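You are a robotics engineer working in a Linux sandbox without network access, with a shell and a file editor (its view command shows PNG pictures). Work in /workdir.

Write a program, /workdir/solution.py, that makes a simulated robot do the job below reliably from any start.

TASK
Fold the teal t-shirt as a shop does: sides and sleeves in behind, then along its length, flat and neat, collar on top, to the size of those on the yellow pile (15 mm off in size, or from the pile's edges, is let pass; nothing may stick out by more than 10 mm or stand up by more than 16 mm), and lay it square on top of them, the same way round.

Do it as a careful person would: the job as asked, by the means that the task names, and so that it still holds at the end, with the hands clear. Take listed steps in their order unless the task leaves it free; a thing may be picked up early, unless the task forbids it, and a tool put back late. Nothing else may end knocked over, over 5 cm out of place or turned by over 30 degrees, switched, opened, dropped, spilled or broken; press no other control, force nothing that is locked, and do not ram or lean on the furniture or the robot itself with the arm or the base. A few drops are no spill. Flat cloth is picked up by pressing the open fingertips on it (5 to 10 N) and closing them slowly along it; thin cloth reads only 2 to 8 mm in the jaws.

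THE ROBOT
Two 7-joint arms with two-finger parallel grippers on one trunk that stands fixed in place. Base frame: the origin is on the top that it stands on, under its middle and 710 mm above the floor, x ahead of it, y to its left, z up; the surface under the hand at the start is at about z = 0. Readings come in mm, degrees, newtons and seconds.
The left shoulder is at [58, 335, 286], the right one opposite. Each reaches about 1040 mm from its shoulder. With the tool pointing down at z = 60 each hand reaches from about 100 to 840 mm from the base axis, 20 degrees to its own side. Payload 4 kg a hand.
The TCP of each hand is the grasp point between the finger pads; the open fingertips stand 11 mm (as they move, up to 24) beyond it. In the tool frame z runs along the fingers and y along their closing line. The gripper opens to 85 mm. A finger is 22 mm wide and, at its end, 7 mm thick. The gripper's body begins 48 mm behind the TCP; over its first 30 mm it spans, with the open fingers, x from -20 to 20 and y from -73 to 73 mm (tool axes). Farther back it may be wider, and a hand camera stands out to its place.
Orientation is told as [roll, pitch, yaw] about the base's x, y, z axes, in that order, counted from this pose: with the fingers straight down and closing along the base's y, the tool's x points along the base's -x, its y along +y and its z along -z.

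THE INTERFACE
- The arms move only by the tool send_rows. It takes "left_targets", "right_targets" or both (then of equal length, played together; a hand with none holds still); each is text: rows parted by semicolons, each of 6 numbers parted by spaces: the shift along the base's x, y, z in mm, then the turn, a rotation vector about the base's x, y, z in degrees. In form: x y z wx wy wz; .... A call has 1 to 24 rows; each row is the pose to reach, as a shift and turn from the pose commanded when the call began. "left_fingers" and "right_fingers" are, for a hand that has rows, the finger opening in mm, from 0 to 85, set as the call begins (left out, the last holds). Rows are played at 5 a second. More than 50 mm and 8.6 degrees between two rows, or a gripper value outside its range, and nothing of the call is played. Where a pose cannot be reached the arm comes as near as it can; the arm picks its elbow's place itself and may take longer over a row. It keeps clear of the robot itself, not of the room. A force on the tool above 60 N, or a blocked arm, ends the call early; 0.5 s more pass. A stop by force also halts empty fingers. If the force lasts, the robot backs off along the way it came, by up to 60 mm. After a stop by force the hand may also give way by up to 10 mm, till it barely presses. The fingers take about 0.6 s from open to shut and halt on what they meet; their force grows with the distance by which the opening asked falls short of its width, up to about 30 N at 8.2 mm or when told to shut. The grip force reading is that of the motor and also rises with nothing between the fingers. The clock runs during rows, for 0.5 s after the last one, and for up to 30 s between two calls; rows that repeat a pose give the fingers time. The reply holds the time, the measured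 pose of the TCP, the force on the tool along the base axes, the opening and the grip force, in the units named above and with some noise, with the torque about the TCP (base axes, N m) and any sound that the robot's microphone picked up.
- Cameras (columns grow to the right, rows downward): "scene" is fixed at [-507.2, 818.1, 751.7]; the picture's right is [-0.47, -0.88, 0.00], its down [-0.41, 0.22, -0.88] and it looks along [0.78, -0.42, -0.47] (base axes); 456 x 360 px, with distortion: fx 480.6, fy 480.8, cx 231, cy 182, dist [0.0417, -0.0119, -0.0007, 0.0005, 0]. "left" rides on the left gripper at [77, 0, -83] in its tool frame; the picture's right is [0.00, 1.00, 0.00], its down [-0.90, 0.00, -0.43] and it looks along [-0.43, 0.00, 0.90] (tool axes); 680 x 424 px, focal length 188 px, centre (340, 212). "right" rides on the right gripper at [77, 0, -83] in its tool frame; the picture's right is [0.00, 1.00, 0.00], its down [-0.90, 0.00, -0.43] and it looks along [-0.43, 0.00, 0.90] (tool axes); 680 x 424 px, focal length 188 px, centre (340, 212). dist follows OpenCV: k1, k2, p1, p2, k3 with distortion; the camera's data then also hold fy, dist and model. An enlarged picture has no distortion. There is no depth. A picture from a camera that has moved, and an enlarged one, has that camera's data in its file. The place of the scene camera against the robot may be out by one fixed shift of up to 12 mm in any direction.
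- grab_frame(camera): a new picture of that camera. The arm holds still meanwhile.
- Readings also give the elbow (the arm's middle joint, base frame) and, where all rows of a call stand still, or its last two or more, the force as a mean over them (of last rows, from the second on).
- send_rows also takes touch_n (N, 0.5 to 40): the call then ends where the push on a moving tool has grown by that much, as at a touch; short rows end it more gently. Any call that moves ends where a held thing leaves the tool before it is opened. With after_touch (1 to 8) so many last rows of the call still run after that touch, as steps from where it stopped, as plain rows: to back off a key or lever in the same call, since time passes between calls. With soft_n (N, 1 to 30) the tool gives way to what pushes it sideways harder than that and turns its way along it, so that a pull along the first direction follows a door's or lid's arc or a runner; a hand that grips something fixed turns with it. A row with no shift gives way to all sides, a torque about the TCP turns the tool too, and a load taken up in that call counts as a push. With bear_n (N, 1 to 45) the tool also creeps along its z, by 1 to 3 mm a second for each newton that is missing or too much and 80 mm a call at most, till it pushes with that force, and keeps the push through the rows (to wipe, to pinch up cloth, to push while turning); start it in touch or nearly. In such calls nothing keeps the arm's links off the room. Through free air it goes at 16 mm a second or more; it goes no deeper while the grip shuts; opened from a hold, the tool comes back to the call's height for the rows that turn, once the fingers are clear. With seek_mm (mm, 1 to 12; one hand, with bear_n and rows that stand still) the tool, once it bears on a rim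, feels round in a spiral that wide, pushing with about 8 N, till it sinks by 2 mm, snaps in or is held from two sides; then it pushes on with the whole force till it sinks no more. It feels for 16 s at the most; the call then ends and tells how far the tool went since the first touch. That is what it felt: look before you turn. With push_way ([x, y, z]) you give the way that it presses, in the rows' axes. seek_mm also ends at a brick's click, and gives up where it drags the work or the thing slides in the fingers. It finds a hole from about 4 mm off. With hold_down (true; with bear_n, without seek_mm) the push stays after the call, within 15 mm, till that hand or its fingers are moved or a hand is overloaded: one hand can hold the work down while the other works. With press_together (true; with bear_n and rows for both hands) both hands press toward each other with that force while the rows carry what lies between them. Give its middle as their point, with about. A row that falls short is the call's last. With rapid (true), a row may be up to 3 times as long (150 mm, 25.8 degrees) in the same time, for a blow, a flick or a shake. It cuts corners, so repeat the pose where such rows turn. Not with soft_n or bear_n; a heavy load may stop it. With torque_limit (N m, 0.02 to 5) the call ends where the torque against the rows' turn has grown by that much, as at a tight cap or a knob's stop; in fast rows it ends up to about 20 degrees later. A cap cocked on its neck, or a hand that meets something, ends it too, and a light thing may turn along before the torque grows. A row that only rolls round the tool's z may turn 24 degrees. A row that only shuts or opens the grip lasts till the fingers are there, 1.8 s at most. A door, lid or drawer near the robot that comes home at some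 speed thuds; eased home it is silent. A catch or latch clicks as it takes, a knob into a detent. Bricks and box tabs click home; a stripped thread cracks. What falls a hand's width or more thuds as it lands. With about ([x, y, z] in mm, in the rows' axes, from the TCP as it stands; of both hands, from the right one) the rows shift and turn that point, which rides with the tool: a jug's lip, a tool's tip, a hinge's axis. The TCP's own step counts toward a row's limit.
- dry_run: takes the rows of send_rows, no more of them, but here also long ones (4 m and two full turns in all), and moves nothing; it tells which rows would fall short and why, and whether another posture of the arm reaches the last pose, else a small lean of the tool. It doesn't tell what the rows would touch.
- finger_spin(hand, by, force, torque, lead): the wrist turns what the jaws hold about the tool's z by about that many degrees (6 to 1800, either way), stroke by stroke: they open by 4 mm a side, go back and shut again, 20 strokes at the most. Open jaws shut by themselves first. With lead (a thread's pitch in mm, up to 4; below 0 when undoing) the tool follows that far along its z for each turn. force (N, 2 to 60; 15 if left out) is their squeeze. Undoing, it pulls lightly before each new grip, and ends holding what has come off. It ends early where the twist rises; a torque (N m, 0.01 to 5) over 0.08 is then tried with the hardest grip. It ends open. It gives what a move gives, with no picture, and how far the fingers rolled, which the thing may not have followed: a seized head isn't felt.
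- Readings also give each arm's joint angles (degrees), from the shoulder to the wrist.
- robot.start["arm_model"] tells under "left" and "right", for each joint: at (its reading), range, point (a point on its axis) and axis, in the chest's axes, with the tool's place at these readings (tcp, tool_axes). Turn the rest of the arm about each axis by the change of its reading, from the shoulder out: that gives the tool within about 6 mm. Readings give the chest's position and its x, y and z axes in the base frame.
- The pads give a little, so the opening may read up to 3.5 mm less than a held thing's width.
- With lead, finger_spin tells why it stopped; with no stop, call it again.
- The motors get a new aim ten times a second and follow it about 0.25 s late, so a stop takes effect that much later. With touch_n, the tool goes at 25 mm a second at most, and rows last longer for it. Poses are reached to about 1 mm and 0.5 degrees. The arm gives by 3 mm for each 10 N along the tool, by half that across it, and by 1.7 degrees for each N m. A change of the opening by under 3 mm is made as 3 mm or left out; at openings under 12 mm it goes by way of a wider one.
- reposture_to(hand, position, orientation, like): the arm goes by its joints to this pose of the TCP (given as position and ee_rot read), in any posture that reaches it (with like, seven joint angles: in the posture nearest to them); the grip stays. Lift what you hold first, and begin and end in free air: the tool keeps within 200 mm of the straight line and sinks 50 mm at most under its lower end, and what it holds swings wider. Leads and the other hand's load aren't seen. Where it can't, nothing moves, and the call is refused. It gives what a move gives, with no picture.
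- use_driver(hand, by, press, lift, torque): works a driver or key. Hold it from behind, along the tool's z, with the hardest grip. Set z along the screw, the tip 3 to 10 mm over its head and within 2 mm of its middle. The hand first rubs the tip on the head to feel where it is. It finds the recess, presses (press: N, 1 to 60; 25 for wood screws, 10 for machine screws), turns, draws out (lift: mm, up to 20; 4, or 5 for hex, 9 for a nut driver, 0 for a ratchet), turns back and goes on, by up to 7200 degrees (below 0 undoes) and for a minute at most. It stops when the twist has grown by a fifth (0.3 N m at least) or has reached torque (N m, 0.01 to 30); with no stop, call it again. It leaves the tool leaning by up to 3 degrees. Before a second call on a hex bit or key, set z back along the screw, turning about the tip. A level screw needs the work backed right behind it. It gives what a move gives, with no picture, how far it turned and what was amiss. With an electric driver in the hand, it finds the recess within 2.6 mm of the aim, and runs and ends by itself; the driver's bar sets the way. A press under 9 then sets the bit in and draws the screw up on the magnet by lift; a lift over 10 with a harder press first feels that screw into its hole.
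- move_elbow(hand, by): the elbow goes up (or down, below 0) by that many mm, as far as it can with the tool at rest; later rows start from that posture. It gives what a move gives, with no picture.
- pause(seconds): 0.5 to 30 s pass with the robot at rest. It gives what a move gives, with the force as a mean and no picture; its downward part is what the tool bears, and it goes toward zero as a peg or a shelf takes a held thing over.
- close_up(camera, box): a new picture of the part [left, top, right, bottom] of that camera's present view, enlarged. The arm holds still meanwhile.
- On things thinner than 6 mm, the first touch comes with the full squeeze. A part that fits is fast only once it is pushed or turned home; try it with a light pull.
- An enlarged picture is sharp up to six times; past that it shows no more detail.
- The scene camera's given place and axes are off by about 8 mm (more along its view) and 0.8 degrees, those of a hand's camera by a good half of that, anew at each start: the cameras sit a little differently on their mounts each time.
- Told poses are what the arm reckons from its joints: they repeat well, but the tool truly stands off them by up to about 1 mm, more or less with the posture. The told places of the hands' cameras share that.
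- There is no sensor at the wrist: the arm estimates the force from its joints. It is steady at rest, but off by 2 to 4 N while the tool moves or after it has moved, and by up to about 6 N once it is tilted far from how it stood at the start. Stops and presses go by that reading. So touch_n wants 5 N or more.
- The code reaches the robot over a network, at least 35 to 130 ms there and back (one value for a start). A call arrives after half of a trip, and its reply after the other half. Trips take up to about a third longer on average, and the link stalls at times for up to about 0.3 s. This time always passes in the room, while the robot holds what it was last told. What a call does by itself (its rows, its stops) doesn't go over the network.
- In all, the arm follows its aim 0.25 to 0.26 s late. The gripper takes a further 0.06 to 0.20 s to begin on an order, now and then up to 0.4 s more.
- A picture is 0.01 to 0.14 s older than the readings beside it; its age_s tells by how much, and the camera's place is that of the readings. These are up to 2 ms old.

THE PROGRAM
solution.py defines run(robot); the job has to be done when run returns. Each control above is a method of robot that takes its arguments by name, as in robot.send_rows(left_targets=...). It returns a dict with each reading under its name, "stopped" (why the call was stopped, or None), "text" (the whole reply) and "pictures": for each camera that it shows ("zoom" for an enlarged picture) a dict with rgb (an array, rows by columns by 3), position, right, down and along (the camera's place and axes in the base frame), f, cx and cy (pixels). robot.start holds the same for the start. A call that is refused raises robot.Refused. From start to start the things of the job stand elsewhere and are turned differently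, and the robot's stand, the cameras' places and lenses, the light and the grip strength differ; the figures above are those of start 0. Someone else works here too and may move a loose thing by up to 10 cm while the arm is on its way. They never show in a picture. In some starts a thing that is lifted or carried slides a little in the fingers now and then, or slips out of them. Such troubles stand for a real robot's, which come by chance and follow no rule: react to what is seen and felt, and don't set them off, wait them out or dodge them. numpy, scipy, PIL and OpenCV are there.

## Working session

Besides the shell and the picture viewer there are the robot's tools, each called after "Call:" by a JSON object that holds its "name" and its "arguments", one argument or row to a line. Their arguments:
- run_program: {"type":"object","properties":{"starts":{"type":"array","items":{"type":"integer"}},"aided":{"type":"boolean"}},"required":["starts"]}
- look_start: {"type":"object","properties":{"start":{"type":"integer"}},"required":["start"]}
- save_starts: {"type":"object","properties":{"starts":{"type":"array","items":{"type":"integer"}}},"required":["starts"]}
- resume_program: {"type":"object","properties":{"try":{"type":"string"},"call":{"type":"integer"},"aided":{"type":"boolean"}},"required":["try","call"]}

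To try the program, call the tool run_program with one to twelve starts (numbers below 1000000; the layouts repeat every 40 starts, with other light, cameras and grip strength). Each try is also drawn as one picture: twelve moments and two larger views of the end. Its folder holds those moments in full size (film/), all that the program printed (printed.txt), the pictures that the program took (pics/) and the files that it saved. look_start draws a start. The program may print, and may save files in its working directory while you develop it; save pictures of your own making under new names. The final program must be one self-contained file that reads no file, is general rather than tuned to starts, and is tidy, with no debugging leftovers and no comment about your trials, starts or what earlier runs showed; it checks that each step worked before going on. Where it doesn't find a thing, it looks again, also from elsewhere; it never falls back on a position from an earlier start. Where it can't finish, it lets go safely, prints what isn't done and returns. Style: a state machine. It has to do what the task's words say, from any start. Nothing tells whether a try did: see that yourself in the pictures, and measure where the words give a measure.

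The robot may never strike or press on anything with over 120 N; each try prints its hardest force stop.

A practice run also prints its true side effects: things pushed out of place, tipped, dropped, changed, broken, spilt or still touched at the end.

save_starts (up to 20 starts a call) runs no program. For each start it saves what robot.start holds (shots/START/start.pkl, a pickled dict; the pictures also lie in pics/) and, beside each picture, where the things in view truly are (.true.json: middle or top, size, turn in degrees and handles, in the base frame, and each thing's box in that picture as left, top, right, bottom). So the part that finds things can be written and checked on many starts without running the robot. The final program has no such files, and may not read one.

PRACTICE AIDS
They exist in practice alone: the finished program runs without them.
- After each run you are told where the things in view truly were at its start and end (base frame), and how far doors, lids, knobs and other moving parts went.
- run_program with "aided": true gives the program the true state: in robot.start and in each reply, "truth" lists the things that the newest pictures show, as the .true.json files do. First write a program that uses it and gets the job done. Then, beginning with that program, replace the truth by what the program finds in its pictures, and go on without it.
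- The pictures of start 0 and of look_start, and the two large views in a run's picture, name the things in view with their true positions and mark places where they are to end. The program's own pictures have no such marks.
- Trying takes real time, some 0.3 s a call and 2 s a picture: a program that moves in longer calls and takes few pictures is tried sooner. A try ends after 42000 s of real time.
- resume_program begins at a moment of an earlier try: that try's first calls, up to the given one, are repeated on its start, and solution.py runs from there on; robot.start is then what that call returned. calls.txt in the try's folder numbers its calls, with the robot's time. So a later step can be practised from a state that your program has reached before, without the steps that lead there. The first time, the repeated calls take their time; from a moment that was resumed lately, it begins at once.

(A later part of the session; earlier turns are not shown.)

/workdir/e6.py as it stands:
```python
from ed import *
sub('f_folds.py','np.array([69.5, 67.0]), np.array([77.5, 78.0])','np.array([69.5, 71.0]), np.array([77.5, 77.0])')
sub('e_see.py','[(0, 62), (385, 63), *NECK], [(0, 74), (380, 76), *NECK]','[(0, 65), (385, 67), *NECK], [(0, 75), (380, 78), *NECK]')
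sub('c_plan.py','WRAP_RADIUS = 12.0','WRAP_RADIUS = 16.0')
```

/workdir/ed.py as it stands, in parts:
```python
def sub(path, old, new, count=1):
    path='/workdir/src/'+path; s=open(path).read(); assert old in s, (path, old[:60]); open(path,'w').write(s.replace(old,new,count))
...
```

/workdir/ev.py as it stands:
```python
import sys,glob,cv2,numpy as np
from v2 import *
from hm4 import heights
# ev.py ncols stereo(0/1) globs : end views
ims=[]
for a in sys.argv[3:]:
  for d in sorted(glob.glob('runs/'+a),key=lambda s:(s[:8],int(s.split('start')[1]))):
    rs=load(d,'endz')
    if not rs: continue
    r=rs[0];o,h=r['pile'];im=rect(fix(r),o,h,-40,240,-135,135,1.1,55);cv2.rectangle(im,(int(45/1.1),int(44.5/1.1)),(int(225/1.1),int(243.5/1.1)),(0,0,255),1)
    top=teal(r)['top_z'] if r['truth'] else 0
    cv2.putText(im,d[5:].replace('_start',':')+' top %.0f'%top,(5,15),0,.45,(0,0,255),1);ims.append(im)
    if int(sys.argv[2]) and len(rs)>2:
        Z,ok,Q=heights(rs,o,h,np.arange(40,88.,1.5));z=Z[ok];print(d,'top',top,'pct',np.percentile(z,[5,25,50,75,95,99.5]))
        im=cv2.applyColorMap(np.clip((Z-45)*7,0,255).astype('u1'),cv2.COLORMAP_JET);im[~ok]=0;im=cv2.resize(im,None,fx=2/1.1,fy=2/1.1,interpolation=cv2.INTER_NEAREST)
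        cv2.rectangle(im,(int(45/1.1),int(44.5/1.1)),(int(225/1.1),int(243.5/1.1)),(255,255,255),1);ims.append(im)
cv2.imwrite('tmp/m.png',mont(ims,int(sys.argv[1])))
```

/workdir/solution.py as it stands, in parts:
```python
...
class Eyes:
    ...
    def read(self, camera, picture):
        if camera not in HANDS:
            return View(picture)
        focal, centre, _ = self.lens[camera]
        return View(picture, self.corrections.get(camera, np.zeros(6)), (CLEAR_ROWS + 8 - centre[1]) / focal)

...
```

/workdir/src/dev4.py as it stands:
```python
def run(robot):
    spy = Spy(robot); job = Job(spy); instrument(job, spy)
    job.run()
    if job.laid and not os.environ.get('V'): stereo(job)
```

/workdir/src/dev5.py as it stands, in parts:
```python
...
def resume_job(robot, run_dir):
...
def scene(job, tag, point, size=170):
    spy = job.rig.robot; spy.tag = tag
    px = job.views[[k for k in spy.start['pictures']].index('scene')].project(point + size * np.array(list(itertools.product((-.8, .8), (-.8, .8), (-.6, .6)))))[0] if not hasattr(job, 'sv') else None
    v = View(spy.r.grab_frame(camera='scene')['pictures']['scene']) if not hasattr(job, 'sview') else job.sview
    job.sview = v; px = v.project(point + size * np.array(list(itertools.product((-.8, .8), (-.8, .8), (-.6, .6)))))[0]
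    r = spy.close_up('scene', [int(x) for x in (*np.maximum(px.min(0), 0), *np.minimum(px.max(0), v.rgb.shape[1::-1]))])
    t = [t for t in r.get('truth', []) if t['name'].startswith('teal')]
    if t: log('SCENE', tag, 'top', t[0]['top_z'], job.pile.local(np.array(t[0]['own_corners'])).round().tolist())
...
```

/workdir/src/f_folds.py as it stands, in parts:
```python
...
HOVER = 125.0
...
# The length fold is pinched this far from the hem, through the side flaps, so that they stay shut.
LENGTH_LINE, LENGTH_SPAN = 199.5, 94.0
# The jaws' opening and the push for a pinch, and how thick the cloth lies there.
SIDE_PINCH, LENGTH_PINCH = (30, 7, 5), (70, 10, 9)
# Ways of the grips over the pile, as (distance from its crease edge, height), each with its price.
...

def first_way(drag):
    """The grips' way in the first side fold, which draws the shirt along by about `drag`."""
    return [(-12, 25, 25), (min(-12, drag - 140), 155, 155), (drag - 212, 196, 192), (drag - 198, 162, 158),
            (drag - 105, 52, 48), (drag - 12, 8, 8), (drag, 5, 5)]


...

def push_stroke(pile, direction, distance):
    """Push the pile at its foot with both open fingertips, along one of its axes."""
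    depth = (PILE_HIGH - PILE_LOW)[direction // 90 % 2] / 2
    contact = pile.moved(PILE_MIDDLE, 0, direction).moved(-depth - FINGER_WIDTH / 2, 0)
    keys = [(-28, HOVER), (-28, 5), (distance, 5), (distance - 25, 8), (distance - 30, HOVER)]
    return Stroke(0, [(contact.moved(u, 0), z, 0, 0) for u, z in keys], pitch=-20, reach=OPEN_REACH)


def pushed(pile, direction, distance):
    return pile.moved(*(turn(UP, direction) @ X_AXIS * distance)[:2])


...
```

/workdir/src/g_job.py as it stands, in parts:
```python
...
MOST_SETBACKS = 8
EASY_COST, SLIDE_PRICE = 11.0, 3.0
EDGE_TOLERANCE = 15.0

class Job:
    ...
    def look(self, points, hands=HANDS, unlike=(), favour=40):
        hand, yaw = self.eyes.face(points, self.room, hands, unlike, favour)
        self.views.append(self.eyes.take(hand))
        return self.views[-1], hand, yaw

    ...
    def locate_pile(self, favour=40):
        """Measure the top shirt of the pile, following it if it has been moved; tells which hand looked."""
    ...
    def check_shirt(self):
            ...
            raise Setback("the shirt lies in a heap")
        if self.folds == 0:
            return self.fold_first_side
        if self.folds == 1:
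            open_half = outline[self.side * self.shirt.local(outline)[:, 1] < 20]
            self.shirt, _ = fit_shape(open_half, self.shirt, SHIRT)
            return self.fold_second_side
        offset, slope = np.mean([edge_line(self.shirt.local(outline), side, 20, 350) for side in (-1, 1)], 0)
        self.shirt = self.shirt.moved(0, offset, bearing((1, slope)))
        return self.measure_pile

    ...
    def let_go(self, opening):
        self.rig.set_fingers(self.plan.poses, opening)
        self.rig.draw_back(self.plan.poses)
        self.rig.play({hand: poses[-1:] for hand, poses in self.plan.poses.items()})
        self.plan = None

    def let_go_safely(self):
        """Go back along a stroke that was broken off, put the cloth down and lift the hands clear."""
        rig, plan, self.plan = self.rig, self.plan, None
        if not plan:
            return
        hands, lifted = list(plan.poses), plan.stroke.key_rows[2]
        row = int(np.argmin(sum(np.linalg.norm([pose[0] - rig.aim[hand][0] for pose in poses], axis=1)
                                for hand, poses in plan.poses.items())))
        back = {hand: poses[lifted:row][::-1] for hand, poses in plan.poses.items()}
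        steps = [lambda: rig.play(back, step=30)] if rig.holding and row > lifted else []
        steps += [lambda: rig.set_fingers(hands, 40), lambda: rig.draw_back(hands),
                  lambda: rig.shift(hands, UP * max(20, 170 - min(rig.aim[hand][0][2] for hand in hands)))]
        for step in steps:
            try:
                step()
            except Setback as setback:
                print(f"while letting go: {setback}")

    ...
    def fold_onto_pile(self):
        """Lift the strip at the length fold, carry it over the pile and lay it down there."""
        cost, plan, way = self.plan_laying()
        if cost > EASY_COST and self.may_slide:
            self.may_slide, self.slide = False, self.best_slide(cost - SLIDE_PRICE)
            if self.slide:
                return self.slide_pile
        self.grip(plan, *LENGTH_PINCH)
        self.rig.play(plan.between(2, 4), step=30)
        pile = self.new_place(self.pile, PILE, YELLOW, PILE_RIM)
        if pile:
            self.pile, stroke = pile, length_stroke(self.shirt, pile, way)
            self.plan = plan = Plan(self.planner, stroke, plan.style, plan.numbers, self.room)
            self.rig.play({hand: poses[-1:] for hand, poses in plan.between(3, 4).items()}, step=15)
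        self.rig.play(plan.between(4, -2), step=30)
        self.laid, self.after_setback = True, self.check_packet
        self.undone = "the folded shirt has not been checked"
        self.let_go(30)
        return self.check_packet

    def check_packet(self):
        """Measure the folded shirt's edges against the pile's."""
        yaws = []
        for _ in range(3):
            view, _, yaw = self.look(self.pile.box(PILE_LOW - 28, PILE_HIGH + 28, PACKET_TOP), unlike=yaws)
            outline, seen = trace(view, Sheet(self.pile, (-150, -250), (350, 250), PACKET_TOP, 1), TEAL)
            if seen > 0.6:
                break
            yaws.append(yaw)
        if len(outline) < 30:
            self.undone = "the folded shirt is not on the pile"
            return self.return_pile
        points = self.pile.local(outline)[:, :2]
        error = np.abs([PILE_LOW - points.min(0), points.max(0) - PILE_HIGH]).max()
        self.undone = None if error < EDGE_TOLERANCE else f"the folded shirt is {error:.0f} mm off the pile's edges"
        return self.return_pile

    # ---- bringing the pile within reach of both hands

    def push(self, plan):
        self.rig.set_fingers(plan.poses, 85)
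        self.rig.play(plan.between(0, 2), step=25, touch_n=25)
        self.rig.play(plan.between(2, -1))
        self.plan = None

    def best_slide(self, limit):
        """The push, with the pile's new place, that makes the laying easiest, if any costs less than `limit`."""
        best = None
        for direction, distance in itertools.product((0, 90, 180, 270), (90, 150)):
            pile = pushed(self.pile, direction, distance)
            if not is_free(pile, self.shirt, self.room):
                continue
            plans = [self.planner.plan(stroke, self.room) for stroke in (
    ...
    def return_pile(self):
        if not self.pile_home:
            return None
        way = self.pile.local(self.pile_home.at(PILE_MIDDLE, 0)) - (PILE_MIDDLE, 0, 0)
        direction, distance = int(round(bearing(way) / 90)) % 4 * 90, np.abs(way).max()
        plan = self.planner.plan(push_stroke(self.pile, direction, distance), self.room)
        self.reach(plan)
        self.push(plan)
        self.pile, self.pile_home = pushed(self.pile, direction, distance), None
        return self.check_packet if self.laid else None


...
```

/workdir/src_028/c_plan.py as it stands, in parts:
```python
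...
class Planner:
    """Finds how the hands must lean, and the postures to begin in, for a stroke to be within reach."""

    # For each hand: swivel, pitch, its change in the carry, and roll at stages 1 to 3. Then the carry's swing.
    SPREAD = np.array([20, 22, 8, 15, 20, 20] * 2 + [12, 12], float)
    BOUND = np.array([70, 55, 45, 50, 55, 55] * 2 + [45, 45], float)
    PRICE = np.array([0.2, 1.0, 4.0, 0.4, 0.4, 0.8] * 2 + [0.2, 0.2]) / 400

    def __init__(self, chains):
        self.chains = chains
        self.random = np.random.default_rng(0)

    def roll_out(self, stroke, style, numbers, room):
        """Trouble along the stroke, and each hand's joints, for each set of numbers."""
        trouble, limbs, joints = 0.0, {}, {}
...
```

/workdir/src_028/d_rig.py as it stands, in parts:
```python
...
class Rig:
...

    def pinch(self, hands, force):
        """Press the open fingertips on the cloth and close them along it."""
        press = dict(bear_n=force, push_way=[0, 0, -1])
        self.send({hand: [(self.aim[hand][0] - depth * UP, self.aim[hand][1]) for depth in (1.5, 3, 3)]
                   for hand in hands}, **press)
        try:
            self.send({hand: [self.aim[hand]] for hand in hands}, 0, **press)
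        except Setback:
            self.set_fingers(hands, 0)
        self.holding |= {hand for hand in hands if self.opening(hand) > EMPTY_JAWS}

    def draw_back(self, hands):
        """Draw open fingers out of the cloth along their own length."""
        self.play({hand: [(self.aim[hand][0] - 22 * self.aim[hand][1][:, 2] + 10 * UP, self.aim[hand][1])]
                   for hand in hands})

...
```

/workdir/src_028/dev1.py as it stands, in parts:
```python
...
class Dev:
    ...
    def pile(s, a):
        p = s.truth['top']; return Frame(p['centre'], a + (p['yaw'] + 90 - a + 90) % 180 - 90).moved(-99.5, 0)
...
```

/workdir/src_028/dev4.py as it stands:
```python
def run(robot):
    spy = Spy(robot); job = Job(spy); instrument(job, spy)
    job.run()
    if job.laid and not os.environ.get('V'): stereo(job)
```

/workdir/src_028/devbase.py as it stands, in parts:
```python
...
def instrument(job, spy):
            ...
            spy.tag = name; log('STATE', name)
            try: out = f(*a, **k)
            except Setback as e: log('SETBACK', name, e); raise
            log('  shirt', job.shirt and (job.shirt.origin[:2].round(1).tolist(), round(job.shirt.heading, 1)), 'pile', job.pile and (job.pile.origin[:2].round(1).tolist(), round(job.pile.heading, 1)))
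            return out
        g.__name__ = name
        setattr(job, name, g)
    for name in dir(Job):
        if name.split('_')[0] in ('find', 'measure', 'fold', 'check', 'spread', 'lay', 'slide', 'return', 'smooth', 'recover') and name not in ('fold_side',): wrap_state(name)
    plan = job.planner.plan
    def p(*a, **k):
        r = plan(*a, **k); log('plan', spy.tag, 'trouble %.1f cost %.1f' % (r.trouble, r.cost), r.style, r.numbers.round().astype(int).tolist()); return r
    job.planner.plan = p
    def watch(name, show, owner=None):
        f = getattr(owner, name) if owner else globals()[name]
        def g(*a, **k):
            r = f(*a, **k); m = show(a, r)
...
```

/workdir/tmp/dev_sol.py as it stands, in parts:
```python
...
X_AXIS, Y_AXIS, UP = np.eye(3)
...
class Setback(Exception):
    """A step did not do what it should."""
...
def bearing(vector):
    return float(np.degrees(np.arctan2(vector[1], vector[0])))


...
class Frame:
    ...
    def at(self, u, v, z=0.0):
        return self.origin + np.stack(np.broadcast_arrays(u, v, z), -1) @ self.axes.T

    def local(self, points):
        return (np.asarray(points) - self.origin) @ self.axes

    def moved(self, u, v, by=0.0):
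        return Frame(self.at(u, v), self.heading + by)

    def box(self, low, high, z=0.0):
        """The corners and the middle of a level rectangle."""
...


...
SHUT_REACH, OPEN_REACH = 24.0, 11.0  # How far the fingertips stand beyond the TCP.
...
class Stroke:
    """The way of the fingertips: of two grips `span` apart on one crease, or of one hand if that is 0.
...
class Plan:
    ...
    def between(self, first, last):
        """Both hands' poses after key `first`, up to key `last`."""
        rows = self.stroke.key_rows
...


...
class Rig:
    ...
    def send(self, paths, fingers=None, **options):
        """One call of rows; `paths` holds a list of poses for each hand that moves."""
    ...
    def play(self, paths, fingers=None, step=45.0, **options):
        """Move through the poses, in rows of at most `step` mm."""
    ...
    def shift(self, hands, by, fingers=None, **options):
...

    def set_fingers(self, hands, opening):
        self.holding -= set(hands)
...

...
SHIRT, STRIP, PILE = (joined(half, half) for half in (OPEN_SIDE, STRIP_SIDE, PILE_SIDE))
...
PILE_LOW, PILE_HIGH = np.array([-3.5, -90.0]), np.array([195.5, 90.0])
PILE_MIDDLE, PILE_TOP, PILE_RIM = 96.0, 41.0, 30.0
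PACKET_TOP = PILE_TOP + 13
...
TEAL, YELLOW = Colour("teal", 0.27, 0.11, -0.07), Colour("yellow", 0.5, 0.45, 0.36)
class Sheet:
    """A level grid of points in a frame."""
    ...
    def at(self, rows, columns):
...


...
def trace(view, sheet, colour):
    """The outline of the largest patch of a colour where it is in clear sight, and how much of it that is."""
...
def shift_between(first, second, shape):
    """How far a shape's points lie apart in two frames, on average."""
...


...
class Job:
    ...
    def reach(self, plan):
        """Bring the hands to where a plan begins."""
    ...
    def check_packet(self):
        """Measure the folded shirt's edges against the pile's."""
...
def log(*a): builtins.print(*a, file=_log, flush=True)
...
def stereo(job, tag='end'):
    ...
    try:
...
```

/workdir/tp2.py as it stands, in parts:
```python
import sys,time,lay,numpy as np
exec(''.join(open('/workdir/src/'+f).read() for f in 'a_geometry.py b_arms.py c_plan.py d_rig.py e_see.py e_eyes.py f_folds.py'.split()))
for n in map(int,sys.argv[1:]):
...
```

Call:
{"name": "resume_program", "arguments": {
  "try": "029_start1062",
  "call": 66,
  "aided": true
}}

```text
start 1062: the program ran to its end; ended at 257 s after 44 calls; force stops 0; side effects: none; picture: runs/032_start1062/film.png
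truly, at the start (base frame, mm): teal t-shirt middle [400.0, 190.0, 2.0], its own corners (two of the hem, then the upper outer ends) [[174.0, 307.0, 2.0], [221.0, 9.0, 3.0], [535.0, -22.0, 3.0], [464.0, 433.0, 3.0]], the middle of its top edge [578.0, 217.0, 2.0], 100% lying open; yellow shampoo bar box middle [330.0, -143.0, 15.0], turned -93.0 degrees; folded yellow t-shirt middle [194.0, 557.0, 30.0], turned -116.0 degrees; green curl butter jar middle [240.0, -150.0, 21.0], turned -97.0 degrees; folded yellow t-shirt middle [186.0, 563.0, 10.0], turned -119.0 degrees; purple scalp oil box middle [410.0, -210.0, 17.0], turned -88.0 degrees; silver edge balm tin middle [310.0, -235.0, 14.0], turned -81.0 degrees; pink hair mask jar middle [220.0, -235.0, 21.0], turned -86.0 degrees
truly, at the end (base frame, mm): teal t-shirt middle [186.0, 559.0, 53.0], its own corners (two of the hem, then the upper outer ends) [[293.0, 552.0, 49.0], [257.0, 508.0, 49.0], [256.0, 569.0, 50.0], [203.0, 513.0, 55.0]], the middle of its top edge [273.0, 519.0, 48.0], 26% lying open; folded yellow t-shirt middle [194.0, 557.0, 30.0], turned -116.0 degrees; folded yellow t-shirt middle [186.0, 563.0, 10.0], turned -119.0 degrees
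```

```bash
cd /workdir; grep "SCENE\|SETB" runs/032_start1062/log.txt | cut -c1-150; python ev.py 4 1 '029_start1062' '032_start1062'
```

```text
SCENE lay top 77.0 [[188.0, 40.0, 50.0], [175.0, -13.0, 56.0], [146.0, 39.0, 51.0], [125.0, -31.0, 55.0]]
SETBACK stopped in row 1 (left hand): the held thing left the tool; the commanded pose is now the measured one
SCENE lay top 72.0 [[188.0, 40.0, 49.0], [175.0, -15.0, 52.0], [146.0, 39.0, 51.0], [126.0, -32.0, 54.0]]
SETBACK stopped in row 2 (left hand): the held thing left the tool; the commanded pose is now the measured one
SETBACK stopped in row 2 (left hand): the held thing left the tool; the commanded pose is now the measured one
SETBACK stopped in row 2 (left hand): the held thing left the tool; the commanded pose is now the measured one
SETBACK stopped in row 2 (left hand): the held thing left the tool; the commanded pose is now the measured one
SCENE lay top 71.0 [[188.0, 41.0, 49.0], [175.0, -15.0, 49.0], [147.0, 39.0, 50.0], [125.0, -35.0, 55.0]]
runs/029_start1062 top 77.0 pct [62.5 70.  71.5 76.  79.  82. ]
runs/032_start1062 top 71.0 pct [59.5 67.  68.5 70.  71.5 73. ]
```

View /workdir/tmp/m.png

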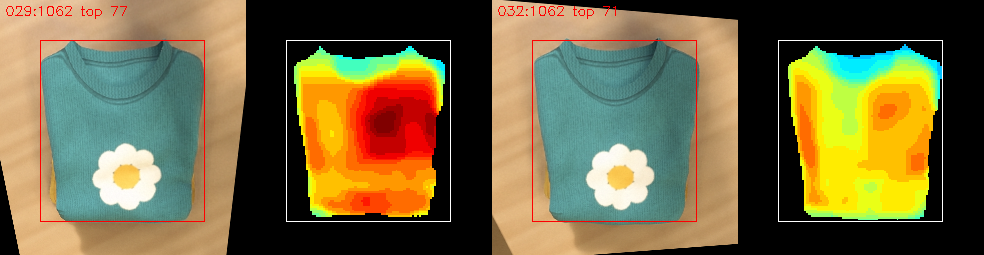

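```bash
cd /workdir; grep -n "grab_frame\|reposture" runs/029_start1071/calls.txt | tail -9 | head -5; cat > tmp/queue/d.py <<'E'
job, spy = resume_job(robot, '029_start1071')
rig = job.rig; job.laid = True; job.folds = 3
def tuck(side, u, inner, opening=40):
    c = job.pile.moved(u, 0, -90 * side)
    keys = [(-135, 125), (-135, 30), (-105, 30), (-inner - 11, 46), (-inner - 30, 50), (-inner - 35, 125)]
    plan = job.planner.plan(Stroke(0, [(c.moved(x, 0), z, 0, 0) for x, z in keys], reach=20), job.room); job.reach(plan)
    rig.set_fingers(plan.poses, opening); rig.play(plan.between(0, 1)); rig.play(plan.between(1, 3), step=8)
    try: rig.play(plan.between(3, -1), opening + 6)
    except Setback as e: log('SETBACK', e); rig.play(plan.between(-2, -1))
    job.plan = None
    scene(job, 'lay', job.pile.at(110, 0, 60), 130)
    job.check_packet()
def pat(spots, heading, opening, force):
    f = job.pile
    keys = [(f.moved(*spots[0], heading), 150, 0, 0)]
    for s in spots: keys += [(f.moved(*s, heading), z, 0, 0) for z in (85, 54, 85)]
    plan = job.planner.plan(Stroke(0, keys, reach=OPEN_REACH), job.room); job.reach(plan)
    (hand,) = plan.poses
    for i in range(len(spots)):
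        rig.play(plan.between(3 * i, 3 * i + 1), opening)
        rig.play(plan.between(3 * i + 1, 3 * i + 2))
        rig.send({hand: [(rig.aim[hand][0] - d * UP, rig.aim[hand][1]) for d in (2, 4, 4)]}, bear_n=force, push_way=[0, 0, -1])
        try: rig.play(plan.between(3 * i + 2, 3 * i + 3), 85)
        except Setback as e: log('SETBACK', e); rig.play(plan.between(3 * i + 2, 3 * i + 3))
    rig.shift([hand], 70 * UP); job.plan = None
    scene(job, 'lay', job.pile.at(110, 0, 60), 130)
scene(job, 'lay', job.pile.at(110, 0, 60), 130)
tuck(-1, 148, 82)
pat([(25, 20), (25, -20), (75, -20), (75, 20), (125, 0)], 0, 80, 10)
job.check_packet()
stereo(job)
E
```

```text
59:59 195.5 s grab_frame
65:65 206.8 s reposture_to
66:66 217.2 s reposture_to
67:67 217.2 s grab_frame
69:69 221.3 s reposture_to
```

Call:
{"name": "resume_program", "arguments": {
  "try": "029_start1071",
  "call": 64,
  "aided": true
}}

```text
start 1071: the program ran to its end; ended at 285 s after 54 calls; force stops 0; side effects: none; picture: runs/033_start1071/film.png
truly, at the start (base frame, mm): teal t-shirt middle [338.0, 252.0, 2.0], its own corners (two of the hem, then the upper outer ends) [[130.0, 399.0, 2.0], [136.0, 98.0, 2.0], [443.0, 24.0, 3.0], [434.0, 484.0, 3.0]], the middle of its top edge [518.0, 255.0, 2.0], 100% lying open; yellow shampoo bar box middle [330.0, -93.0, 15.0], turned -93.0 degrees; green curl butter jar middle [240.0, -100.0, 21.0], turned -97.0 degrees; purple scalp oil box middle [410.0, -160.0, 17.0], turned -88.0 degrees; silver edge balm tin middle [310.0, -185.0, 14.0], turned -81.0 degrees; folded yellow t-shirt middle [166.0, 595.0, 30.0], turned -61.0 degrees; pink hair mask jar middle [220.0, -185.0, 21.0], turned -86.0 degrees; folded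 yellow t-shirt middle [157.0, 596.0, 10.0], turned -64.0 degrees
truly, at the end (base frame, mm): teal t-shirt middle [167.0, 588.0, 51.0], its own corners (two of the hem, then the upper outer ends) [[229.0, 681.0, 48.0], [258.0, 613.0, 49.0], [226.0, 631.0, 46.0], [214.0, 583.0, 54.0]], the middle of its top edge [247.0, 631.0, 48.0], 28% lying open; folded yellow t-shirt middle [166.0, 595.0, 30.0], turned -61.0 degrees; folded yellow t-shirt middle [157.0, 596.0, 10.0], turned -64.0 degrees
truly, parts that move: brown carton left bottom flap turns from 90 (shut) to 0 (open) degrees: 0 at the start, 0 to 0 on the way, 0 at the end; brown carton left top flap turns from 90 (shut) to 0 (open) degrees: 0 at the start, 0 to 0 on the way, 0 at the end; brown carton left wall turns from 90 (shut) to 0 (open) degrees: 2 at the start, 2 to 2 on the way, 2 at the end
```

```bash
cd /workdir; grep "SCENE\|SETB\|packet \[\|^plan" runs/033_start1071/log.txt | cut -c1-150; python ev.py 4 1 '029_start1071' '033_start1071'
```

```text
SCENE lay top 75.0 [[192.0, 45.0, 48.0], [184.0, -29.0, 49.0], [165.0, 3.0, 46.0], [131.0, -29.0, 54.0]]
plan lay trouble 0.0 cost 0.0 {'left': (0, 0)} [0, 0, 0, 0, 0, 0, 0, 0, 0, 0, 0, 0, 0, 0]
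SCENE lay top 74.0 [[192.0, 45.0, 48.0], [184.0, -28.0, 48.0], [165.0, 3.0, 46.0], [131.0, -29.0, 54.0]]
  trace seen 1.00 packet [-1, 16, 3, -5]
plan check_packet trouble 0.0 cost 0.2 {'left': (0, 1)} [-2, 8, 0, 0, 0, 0, -1, 0, 0, -1, 0, 0, -1, 2]
SCENE lay top 72.0 [[192.0, 46.0, 48.0], [184.0, -28.0, 49.0], [165.0, 3.0, 46.0], [131.0, -33.0, 54.0]]
  trace seen 1.00 packet [0, 16, 2, -4]
runs/029_start1071 top 75.0 pct [56.5 62.5 67.  71.5 74.5 77.5]
runs/033_start1071 top 72.0 pct [56.5 61.  64.  67.  70.  73. ]
```

View /workdir/tmp/m.png

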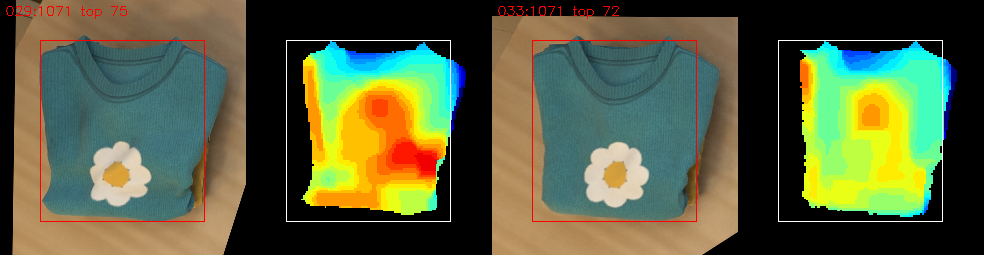

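```bash
cd /workdir; grep "^rows\|^post" runs/033_start1071/log.txt | sed -n 12,34p | cut -c1-40 | tr '\n' ';'; python - <<'E'
from ed import *
sub('c_plan.py',"[0.2, 1.0, 4.0, 0.4, 0.4, 0.8]","[0.2, 1.0, 4.0, 0.4, 1.0, 0.8]")
sub('d_rig.py','''    def pinch(self, hands, force):
        """Press the open fingertips on the cloth and close them along it."""
        press = dict(bear_n=force, push_way=[0, 0, -1])
        self.send({hand: [(self.aim[hand][0] - depth * UP, self.aim[hand][1]) for depth in (1.5, 3, 3)]
                   for hand in hands}, **press)
        try:
            self.send({hand: [self.aim[hand]] for hand in hands}, 0, **press)
''','''    def press(self, hands, force):
        self.send({hand: [(self.aim[hand][0] - depth * UP, self.aim[hand][1]) for depth in (1.5, 3, 3)]
                   for hand in hands}, bear_n=force, push_way=[0, 0, -1])

    def pinch(self, hands, force):
        """Press the open fingertips on the cloth and close them along it."""
        self.press(hands, force)
        try:
            self.send({hand: [self.aim[hand]] for hand in hands}, 0, bear_n=force, push_way=[0, 0, -1])
''')
sub('f_folds.py','''

def first_way(drag):''','''# Where the open fingertips pat the folded shirt flat, their opening and their push.
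PATS, PAT_OPENING, PAT_FORCE = [(22, 19), (22, -19), (72, -19), (72, 19), (122, 19), (122, -19)], 78, 10


def first_way(drag):''')
sub('f_folds.py','''def push_stroke(''','''def pat_stroke(pile):
    """Come down on each spot of the folded shirt and rise again."""
    keys = [(pile.moved(*spot), PILE_TOP + z, 0, 0) for spot in PATS for z in (48, 14, 48)]
    above = [(key[0], PILE_TOP + HOVER, 0, 0) for key in (keys[0], keys[-1])]
    return Stroke(0, [above[0], *keys, above[1]], reach=OPEN_REACH)


def push_stroke(''')
sub('f_folds.py',"LENGTH_LINE, LENGTH_SPAN = 199.5, 94.0\n","LENGTH_LINE, LENGTH_SPAN = 199.5, 94.0\nSPREAD_BIAS = 3.0  # The side that was folded first spreads more, so the grips sit this much toward it.\n")
sub('g_job.py',"self.shirt.moved(0, offset, bearing((1, slope)))","self.shirt.moved(0, offset + self.side * SPREAD_BIAS, bearing((1, slope)))")
sub('g_job.py',"EASY_COST, SLIDE_PRICE = 11.0, 3.0\nEDGE_TOLERANCE = 15.0","EASY_COST, SLIDE_PRICE = 8.0, 3.0\nEDGE_TOLERANCE, HOME_TOLERANCE = 15.0, 30.0")
sub('g_job.py','''        steps += [lambda: rig.set_fingers(hands, 40), lambda: rig.draw_back(hands),
''','''        steps += [lambda: rig.set_fingers(hands, min(85, 32 + max(map(rig.opening, hands)))),
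                  lambda: rig.draw_back(hands),
''')
between('g_job.py',"        self.let_go(30)\n        return self.check_packet","    # ---- bringing the pile",'''        self.let_go(30)
        return self.pat_flat

    def pat_flat(self):
        plan = self.planner.plan(pat_stroke(self.pile), self.room)
        self.reach(plan)
        for key in range(0, 3 * len(PATS), 3):
            self.rig.play(plan.between(key, key + 1), PAT_OPENING)
            self.rig.play(plan.between(key + 1, key + 2))
            self.rig.press(plan.poses, PAT_FORCE)
            self.rig.play(plan.between(key + 2, key + 3), 85)
        self.rig.play(plan.between(-2, -1))
        self.plan = None
        return self.check_packet

    def packet_overhang(self):
        """How far the folded shirt reaches beyond the pile's low and high edges, along u and v."""
        yaws = []
        for _ in range(3):
            view, _, yaw = self.look(self.pile.box(PILE_LOW - 28, PILE_HIGH + 28, PACKET_TOP), unlike=yaws)
            outline, seen = trace(view, Sheet(self.pile, (-150, -250), (350, 250), PACKET_TOP, 1), TEAL)
            if seen > 0.6:
                points = self.pile.local(outline)[:, :2]
                return np.array([PILE_LOW - points.min(0), points.max(0) - PILE_HIGH])
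            yaws.append(yaw)
        raise Setback("the folded shirt is not seen on the pile")

    def check_packet(self):
        """Measure the folded shirt's edges and size against the pile's."""
        overhang = self.packet_overhang()
        error = np.abs([*overhang, overhang.sum(0)]).max()
        self.undone = None if error < EDGE_TOLERANCE else f"the folded shirt is {error:.0f} mm off the pile's outline"
        return self.return_pile

''')
between('g_job.py',"        self.pile, self.pile_home = pushed(self.pile, direction, distance), None","\n\ndef run",'''        self.pile = pushed(self.pile, direction, distance)
        return self.check_pile

    def check_pile(self):
        """See that the pile is back in its place; the folded shirt on top of it shows where it is."""
        self.after_setback = self.return_pile
        if self.laid:
            low, high = self.packet_overhang()
            self.pile = self.pile.moved(*(high - low) / 2)
        else:
            self.locate_pile()
        if shift_between(self.pile, self.pile_home, PILE) > HOME_TOLERANCE:
            raise Setback("the pile is not back in its place")
        self.pile_home = None
''')
E
sed -n '/def return_pile/,$p' src/g_job.py; sed -n 30,60p mock1.py
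```

```text
rows t=247.8 real 151 ;rows t=249.0 real 181 ;rows t=250.2 real 202 ;rows t=251.5 real 205 ;rows t=252.2 real 215 ;rows t=253.4 real 247 ;rows t=254.6 real 265 ;rows t=256.3 real 269 ;rows t=257.1 real 278 ;rows t=258.2 real 308 ;rows t=259.5 real 331 ;rows t=261.5 real 337 ;rows t=262.2 real 348 ;rows t=263.4 real 385 ;rows t=264.6 real 409 ;rows t=266.3 real 413 ;rows t=267.8 real 466 ;rows t=268.9 real 548 ;rows t=270.2 real 594 ;rows t=271.1 real 598 ;post t=274.4 real 612 ;post t=276.1 real 617 ;post t=281.4 real 635 ;    def return_pile(self):
        if not self.pile_home:
            return None
        way = self.pile.local(self.pile_home.at(PILE_MIDDLE, 0)) - (PILE_MIDDLE, 0, 0)
        direction, distance = int(round(bearing(way) / 90)) % 4 * 90, np.abs(way).max()
        plan = self.planner.plan(push_stroke(self.pile, direction, distance), self.room)
        self.reach(plan)
        self.push(plan)
        self.pile = pushed(self.pile, direction, distance)
        return self.check_pile

    def check_pile(self):
        """See that the pile is back in its place; the folded shirt on top of it shows where it is."""
        self.after_setback = self.return_pile
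        if self.laid:
            low, high = self.packet_overhang()
            self.pile = self.pile.moved(*(high - low) / 2)
        else:
            self.locate_pile()
        if shift_between(self.pile, self.pile_home, PILE) > HOME_TOLERANCE:
            raise Setback("the pile is not back in its place")
        self.pile_home = None


def run(robot):
    Job(robot).run()
        for fr,sh,z,col in ((pf,PILE,30,(190,150,55)),(f,shape,[3,3,9,55][min(s.pinches,3)],(65,125,125))):
            P=fr.local(p['position']+ray*((z-p['position'][2])/np.minimum(ray[...,2:],-1e-3)))
            m=cv2.fillPoly(np.zeros((1200,1200),'u1'),[np.round((sh+[100,300])*2).astype('i4')],1)
            im[cv2.remap(m,((P[...,:2]+[100,300])*2).clip(-5,1300).astype('f4'),None,cv2.INTER_NEAREST)>0]=col
        return im
    pinches=0;drag=0;slid=np.zeros(3)
    def grab_frame(s,camera): return s.rep(camera)
    def close_up(s,camera,box): return s.rep(camera)
    def pause(s,seconds): return s.rep()
    def check(s,what):
        L={h:s.a[h].limbs(s.q[h]) for h in HANDS};g=gap_between(L['left'][0],L['right'][0])
        big=type('R',(),{'depth':lambda self,p:np.full(p.shape[:-1],999.)})()
        tr=max(arm_trouble(s.a[h],s.q[h],L[h][0],big) for h in HANDS)
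        if g<12 or tr>10: s.worst.append((what,round(s.t),round(float(g)),round(float(tr))))
    def reposture_to(s,hand,position,orientation,like):
        q0=s.q[hand];s.moves+=1
        for k in np.linspace(0,1,15)[1:]: s.q[hand]=q0+(np.array(like)-q0)*k;s.check('post')
        s.t+=5;s.c[hand]=(np.array(position),Rotation.from_euler('xyz',orientation,degrees=True).as_matrix()@TOOL_DOWN);return s.rep()
    def send_rows(s,**k):
        rows={h:np.array([r.split() for r in k[h+'_targets'].split(';')],float) for h in HANDS if h+'_targets' in k}
        c0=dict(s.c)
        if 'touch_n' in k:
            d=list(rows.values())[0][-1,:3]*[1,1,0];L=np.linalg.norm(d);s.slid=s.slid+d*(1-28/L if abs(list(rows.values())[0][-1,2])>20 else 1) if L>28 else s.slid
        if k.get('left_fingers',k.get('right_fingers'))==0: s.pinches+=1;s.p0=s.c['left'][0]
        if k.get('left_fingers')==24 and s.pinches==1: s.drag=np.linalg.norm((s.c['left'][0]-s.p0)[:2])-37
        for h in HANDS:
            if h+'_fingers' in k: s.start[h+'_opening']=k[h+'_fingers'] or 5.5
        for i in range(len(list(rows.values())[0])):
            for h in rows:
                r=rows[h][i];new=(c0[h][0]+r[:3],Rotation.from_rotvec(r[3:],degrees=True).as_matrix()@c0[h][1])
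                assert np.linalg.norm(new[0]-s.c[h][0])<=50 and np.degrees(Rotation.from_matrix(new[1]@s.c[h][1].T).magnitude())<8.6
```

```bash
cd /workdir; python - <<'E'
from ed import *
sub('g_job.py','''            return None
        way = self.pile.local''','''            return None
        self.after_setback = self.check_pile
        way = self.pile.local''')
E
./build.sh g_job.py devbase.py dev4.py; ./mall.sh 31 23 20 15; python msum.py 31 23 20 15; grep "plan fold_onto" tmp/o23.txt | head -4;  grep "plan fold_onto" tmp/o20.txt | head -4; tail -12 tmp/o31.txt | cut -c1-140
```

```text
31 | 1.9 0.9 0.6 0.4 | 0.4 | 9.5 4.1 41.6 0.6 .. 1.0 slide ["Not done: the folded shirt is 22 mm off the pile's outline."] cpu 151 t 208 27 
23 | 0.1 0.1 | 0.1 | 10.8 6.6 29.9 21.2 .. 9.4  ["Not done: the folded shirt is 23 mm off the pile's outline."] cpu 70 t 175 23 bad 4 [('rows', 153, 168, 11), ('rows', 154, 168, 12), ('rows', 154, 168, 12), ('rows', 154, 1
20 | 0.5 0.5 | 0.5 | 25.8 18.9 10.2 3.8 .. 9.5  ["Not done: the folded shirt is 22 mm off the pile's outline."] cpu 91 t 181 24 
15 | 0.2 0.0 | 0.0 | 9.5 3.6 49.2 4.2 .. 0.1 slide ["Not done: the folded shirt is 22 mm off the pile's outline."] cpu 132 t 207 27 
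plan fold_onto_pile trouble 1.4 cost 10.8 {'left': (-1, 0), 'right': (1, 1)} [8, -14, -2, 6, 36, 5, -7, 13, -1, -3, 31, -37, -15, -3]
plan fold_onto_pile trouble 0.0 cost 6.6 {'left': (-1, 0), 'right': (1, 1)} [9, -15, -2, 6, 24, -1, -1, 12, -1, 14, 20, -37, -18, -8]
plan fold_onto_pile trouble 20.7 cost 29.9 {'right': (0, 1)} [2, 0, 0, 0, 0, 0, -57, 55, 0, 1, 0, 0, -2, 1]
plan fold_onto_pile trouble 13.2 cost 21.2 {'left': (-1, 0), 'right': (1, 1)} [-3, 2, 3, 4, 18, 3, -7, 28, 3, -7, 42, -14, -6, -16]
plan fold_onto_pile trouble 14.9 cost 25.8 {'left': (-1, 0), 'right': (1, 1)} [15, -16, -4, -3, 21, 8, -8, 19, 4, -6, 55, -4, -18, -2]
plan fold_onto_pile trouble 8.8 cost 18.9 {'left': (-1, 0), 'right': (1, 0)} [-8, -10, -1, -3, 28, 2, -19, 35, 10, 0, 33, -17, -23, -4]
plan fold_onto_pile trouble 0.0 cost 10.2 {'left': (-1, 0), 'right': (1, 1)} [-4, -10, -2, 9, 19, 6, -5, 20, 4, -2, 53, -17, -13, -2]
plan fold_onto_pile trouble 0.0 cost 3.8 {'right': (0, 0)} [2, -1, 0, 0, 0, 0, -18, 38, 0, 1, -1, 0, 4, 1]
  new_place ('teal', None)
shut t=133.4 real 141 
  new_place ('yellow', None)
plan fold_onto_pile trouble 0.0 cost 1.0 {'left': (0, 1)} [-4, 20, 0, 0, 0, 0, 0, 0, 0, 1, 0, 1, 1, 2]
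STATE check_packet
  trace seen 1.00 packet [0, -11, 0, -11]
STATE return_pile
plan return_pile trouble 0.0 cost 0.5 {'right': (0, 1)} [0, 1, 0, 0, 0, 0, -2, -14, 0, 0, 0, 0, 1, -2]
STATE check_pile
  trace seen 1.00
Not done: the folded shirt is 22 mm off the pile's outline.
31 cpu 151 t 208 repostures 27 bad 0 []
```

```bash
cd /workdir; sed -i "s/'slide', 'return',/'slide', 'pat', 'return',/" src/devbase.py; ./build.sh g_job.py devbase.py dev4.py; python -c "import ast;ast.parse(open('solution.py').read())"
```

```text
(no output)
```

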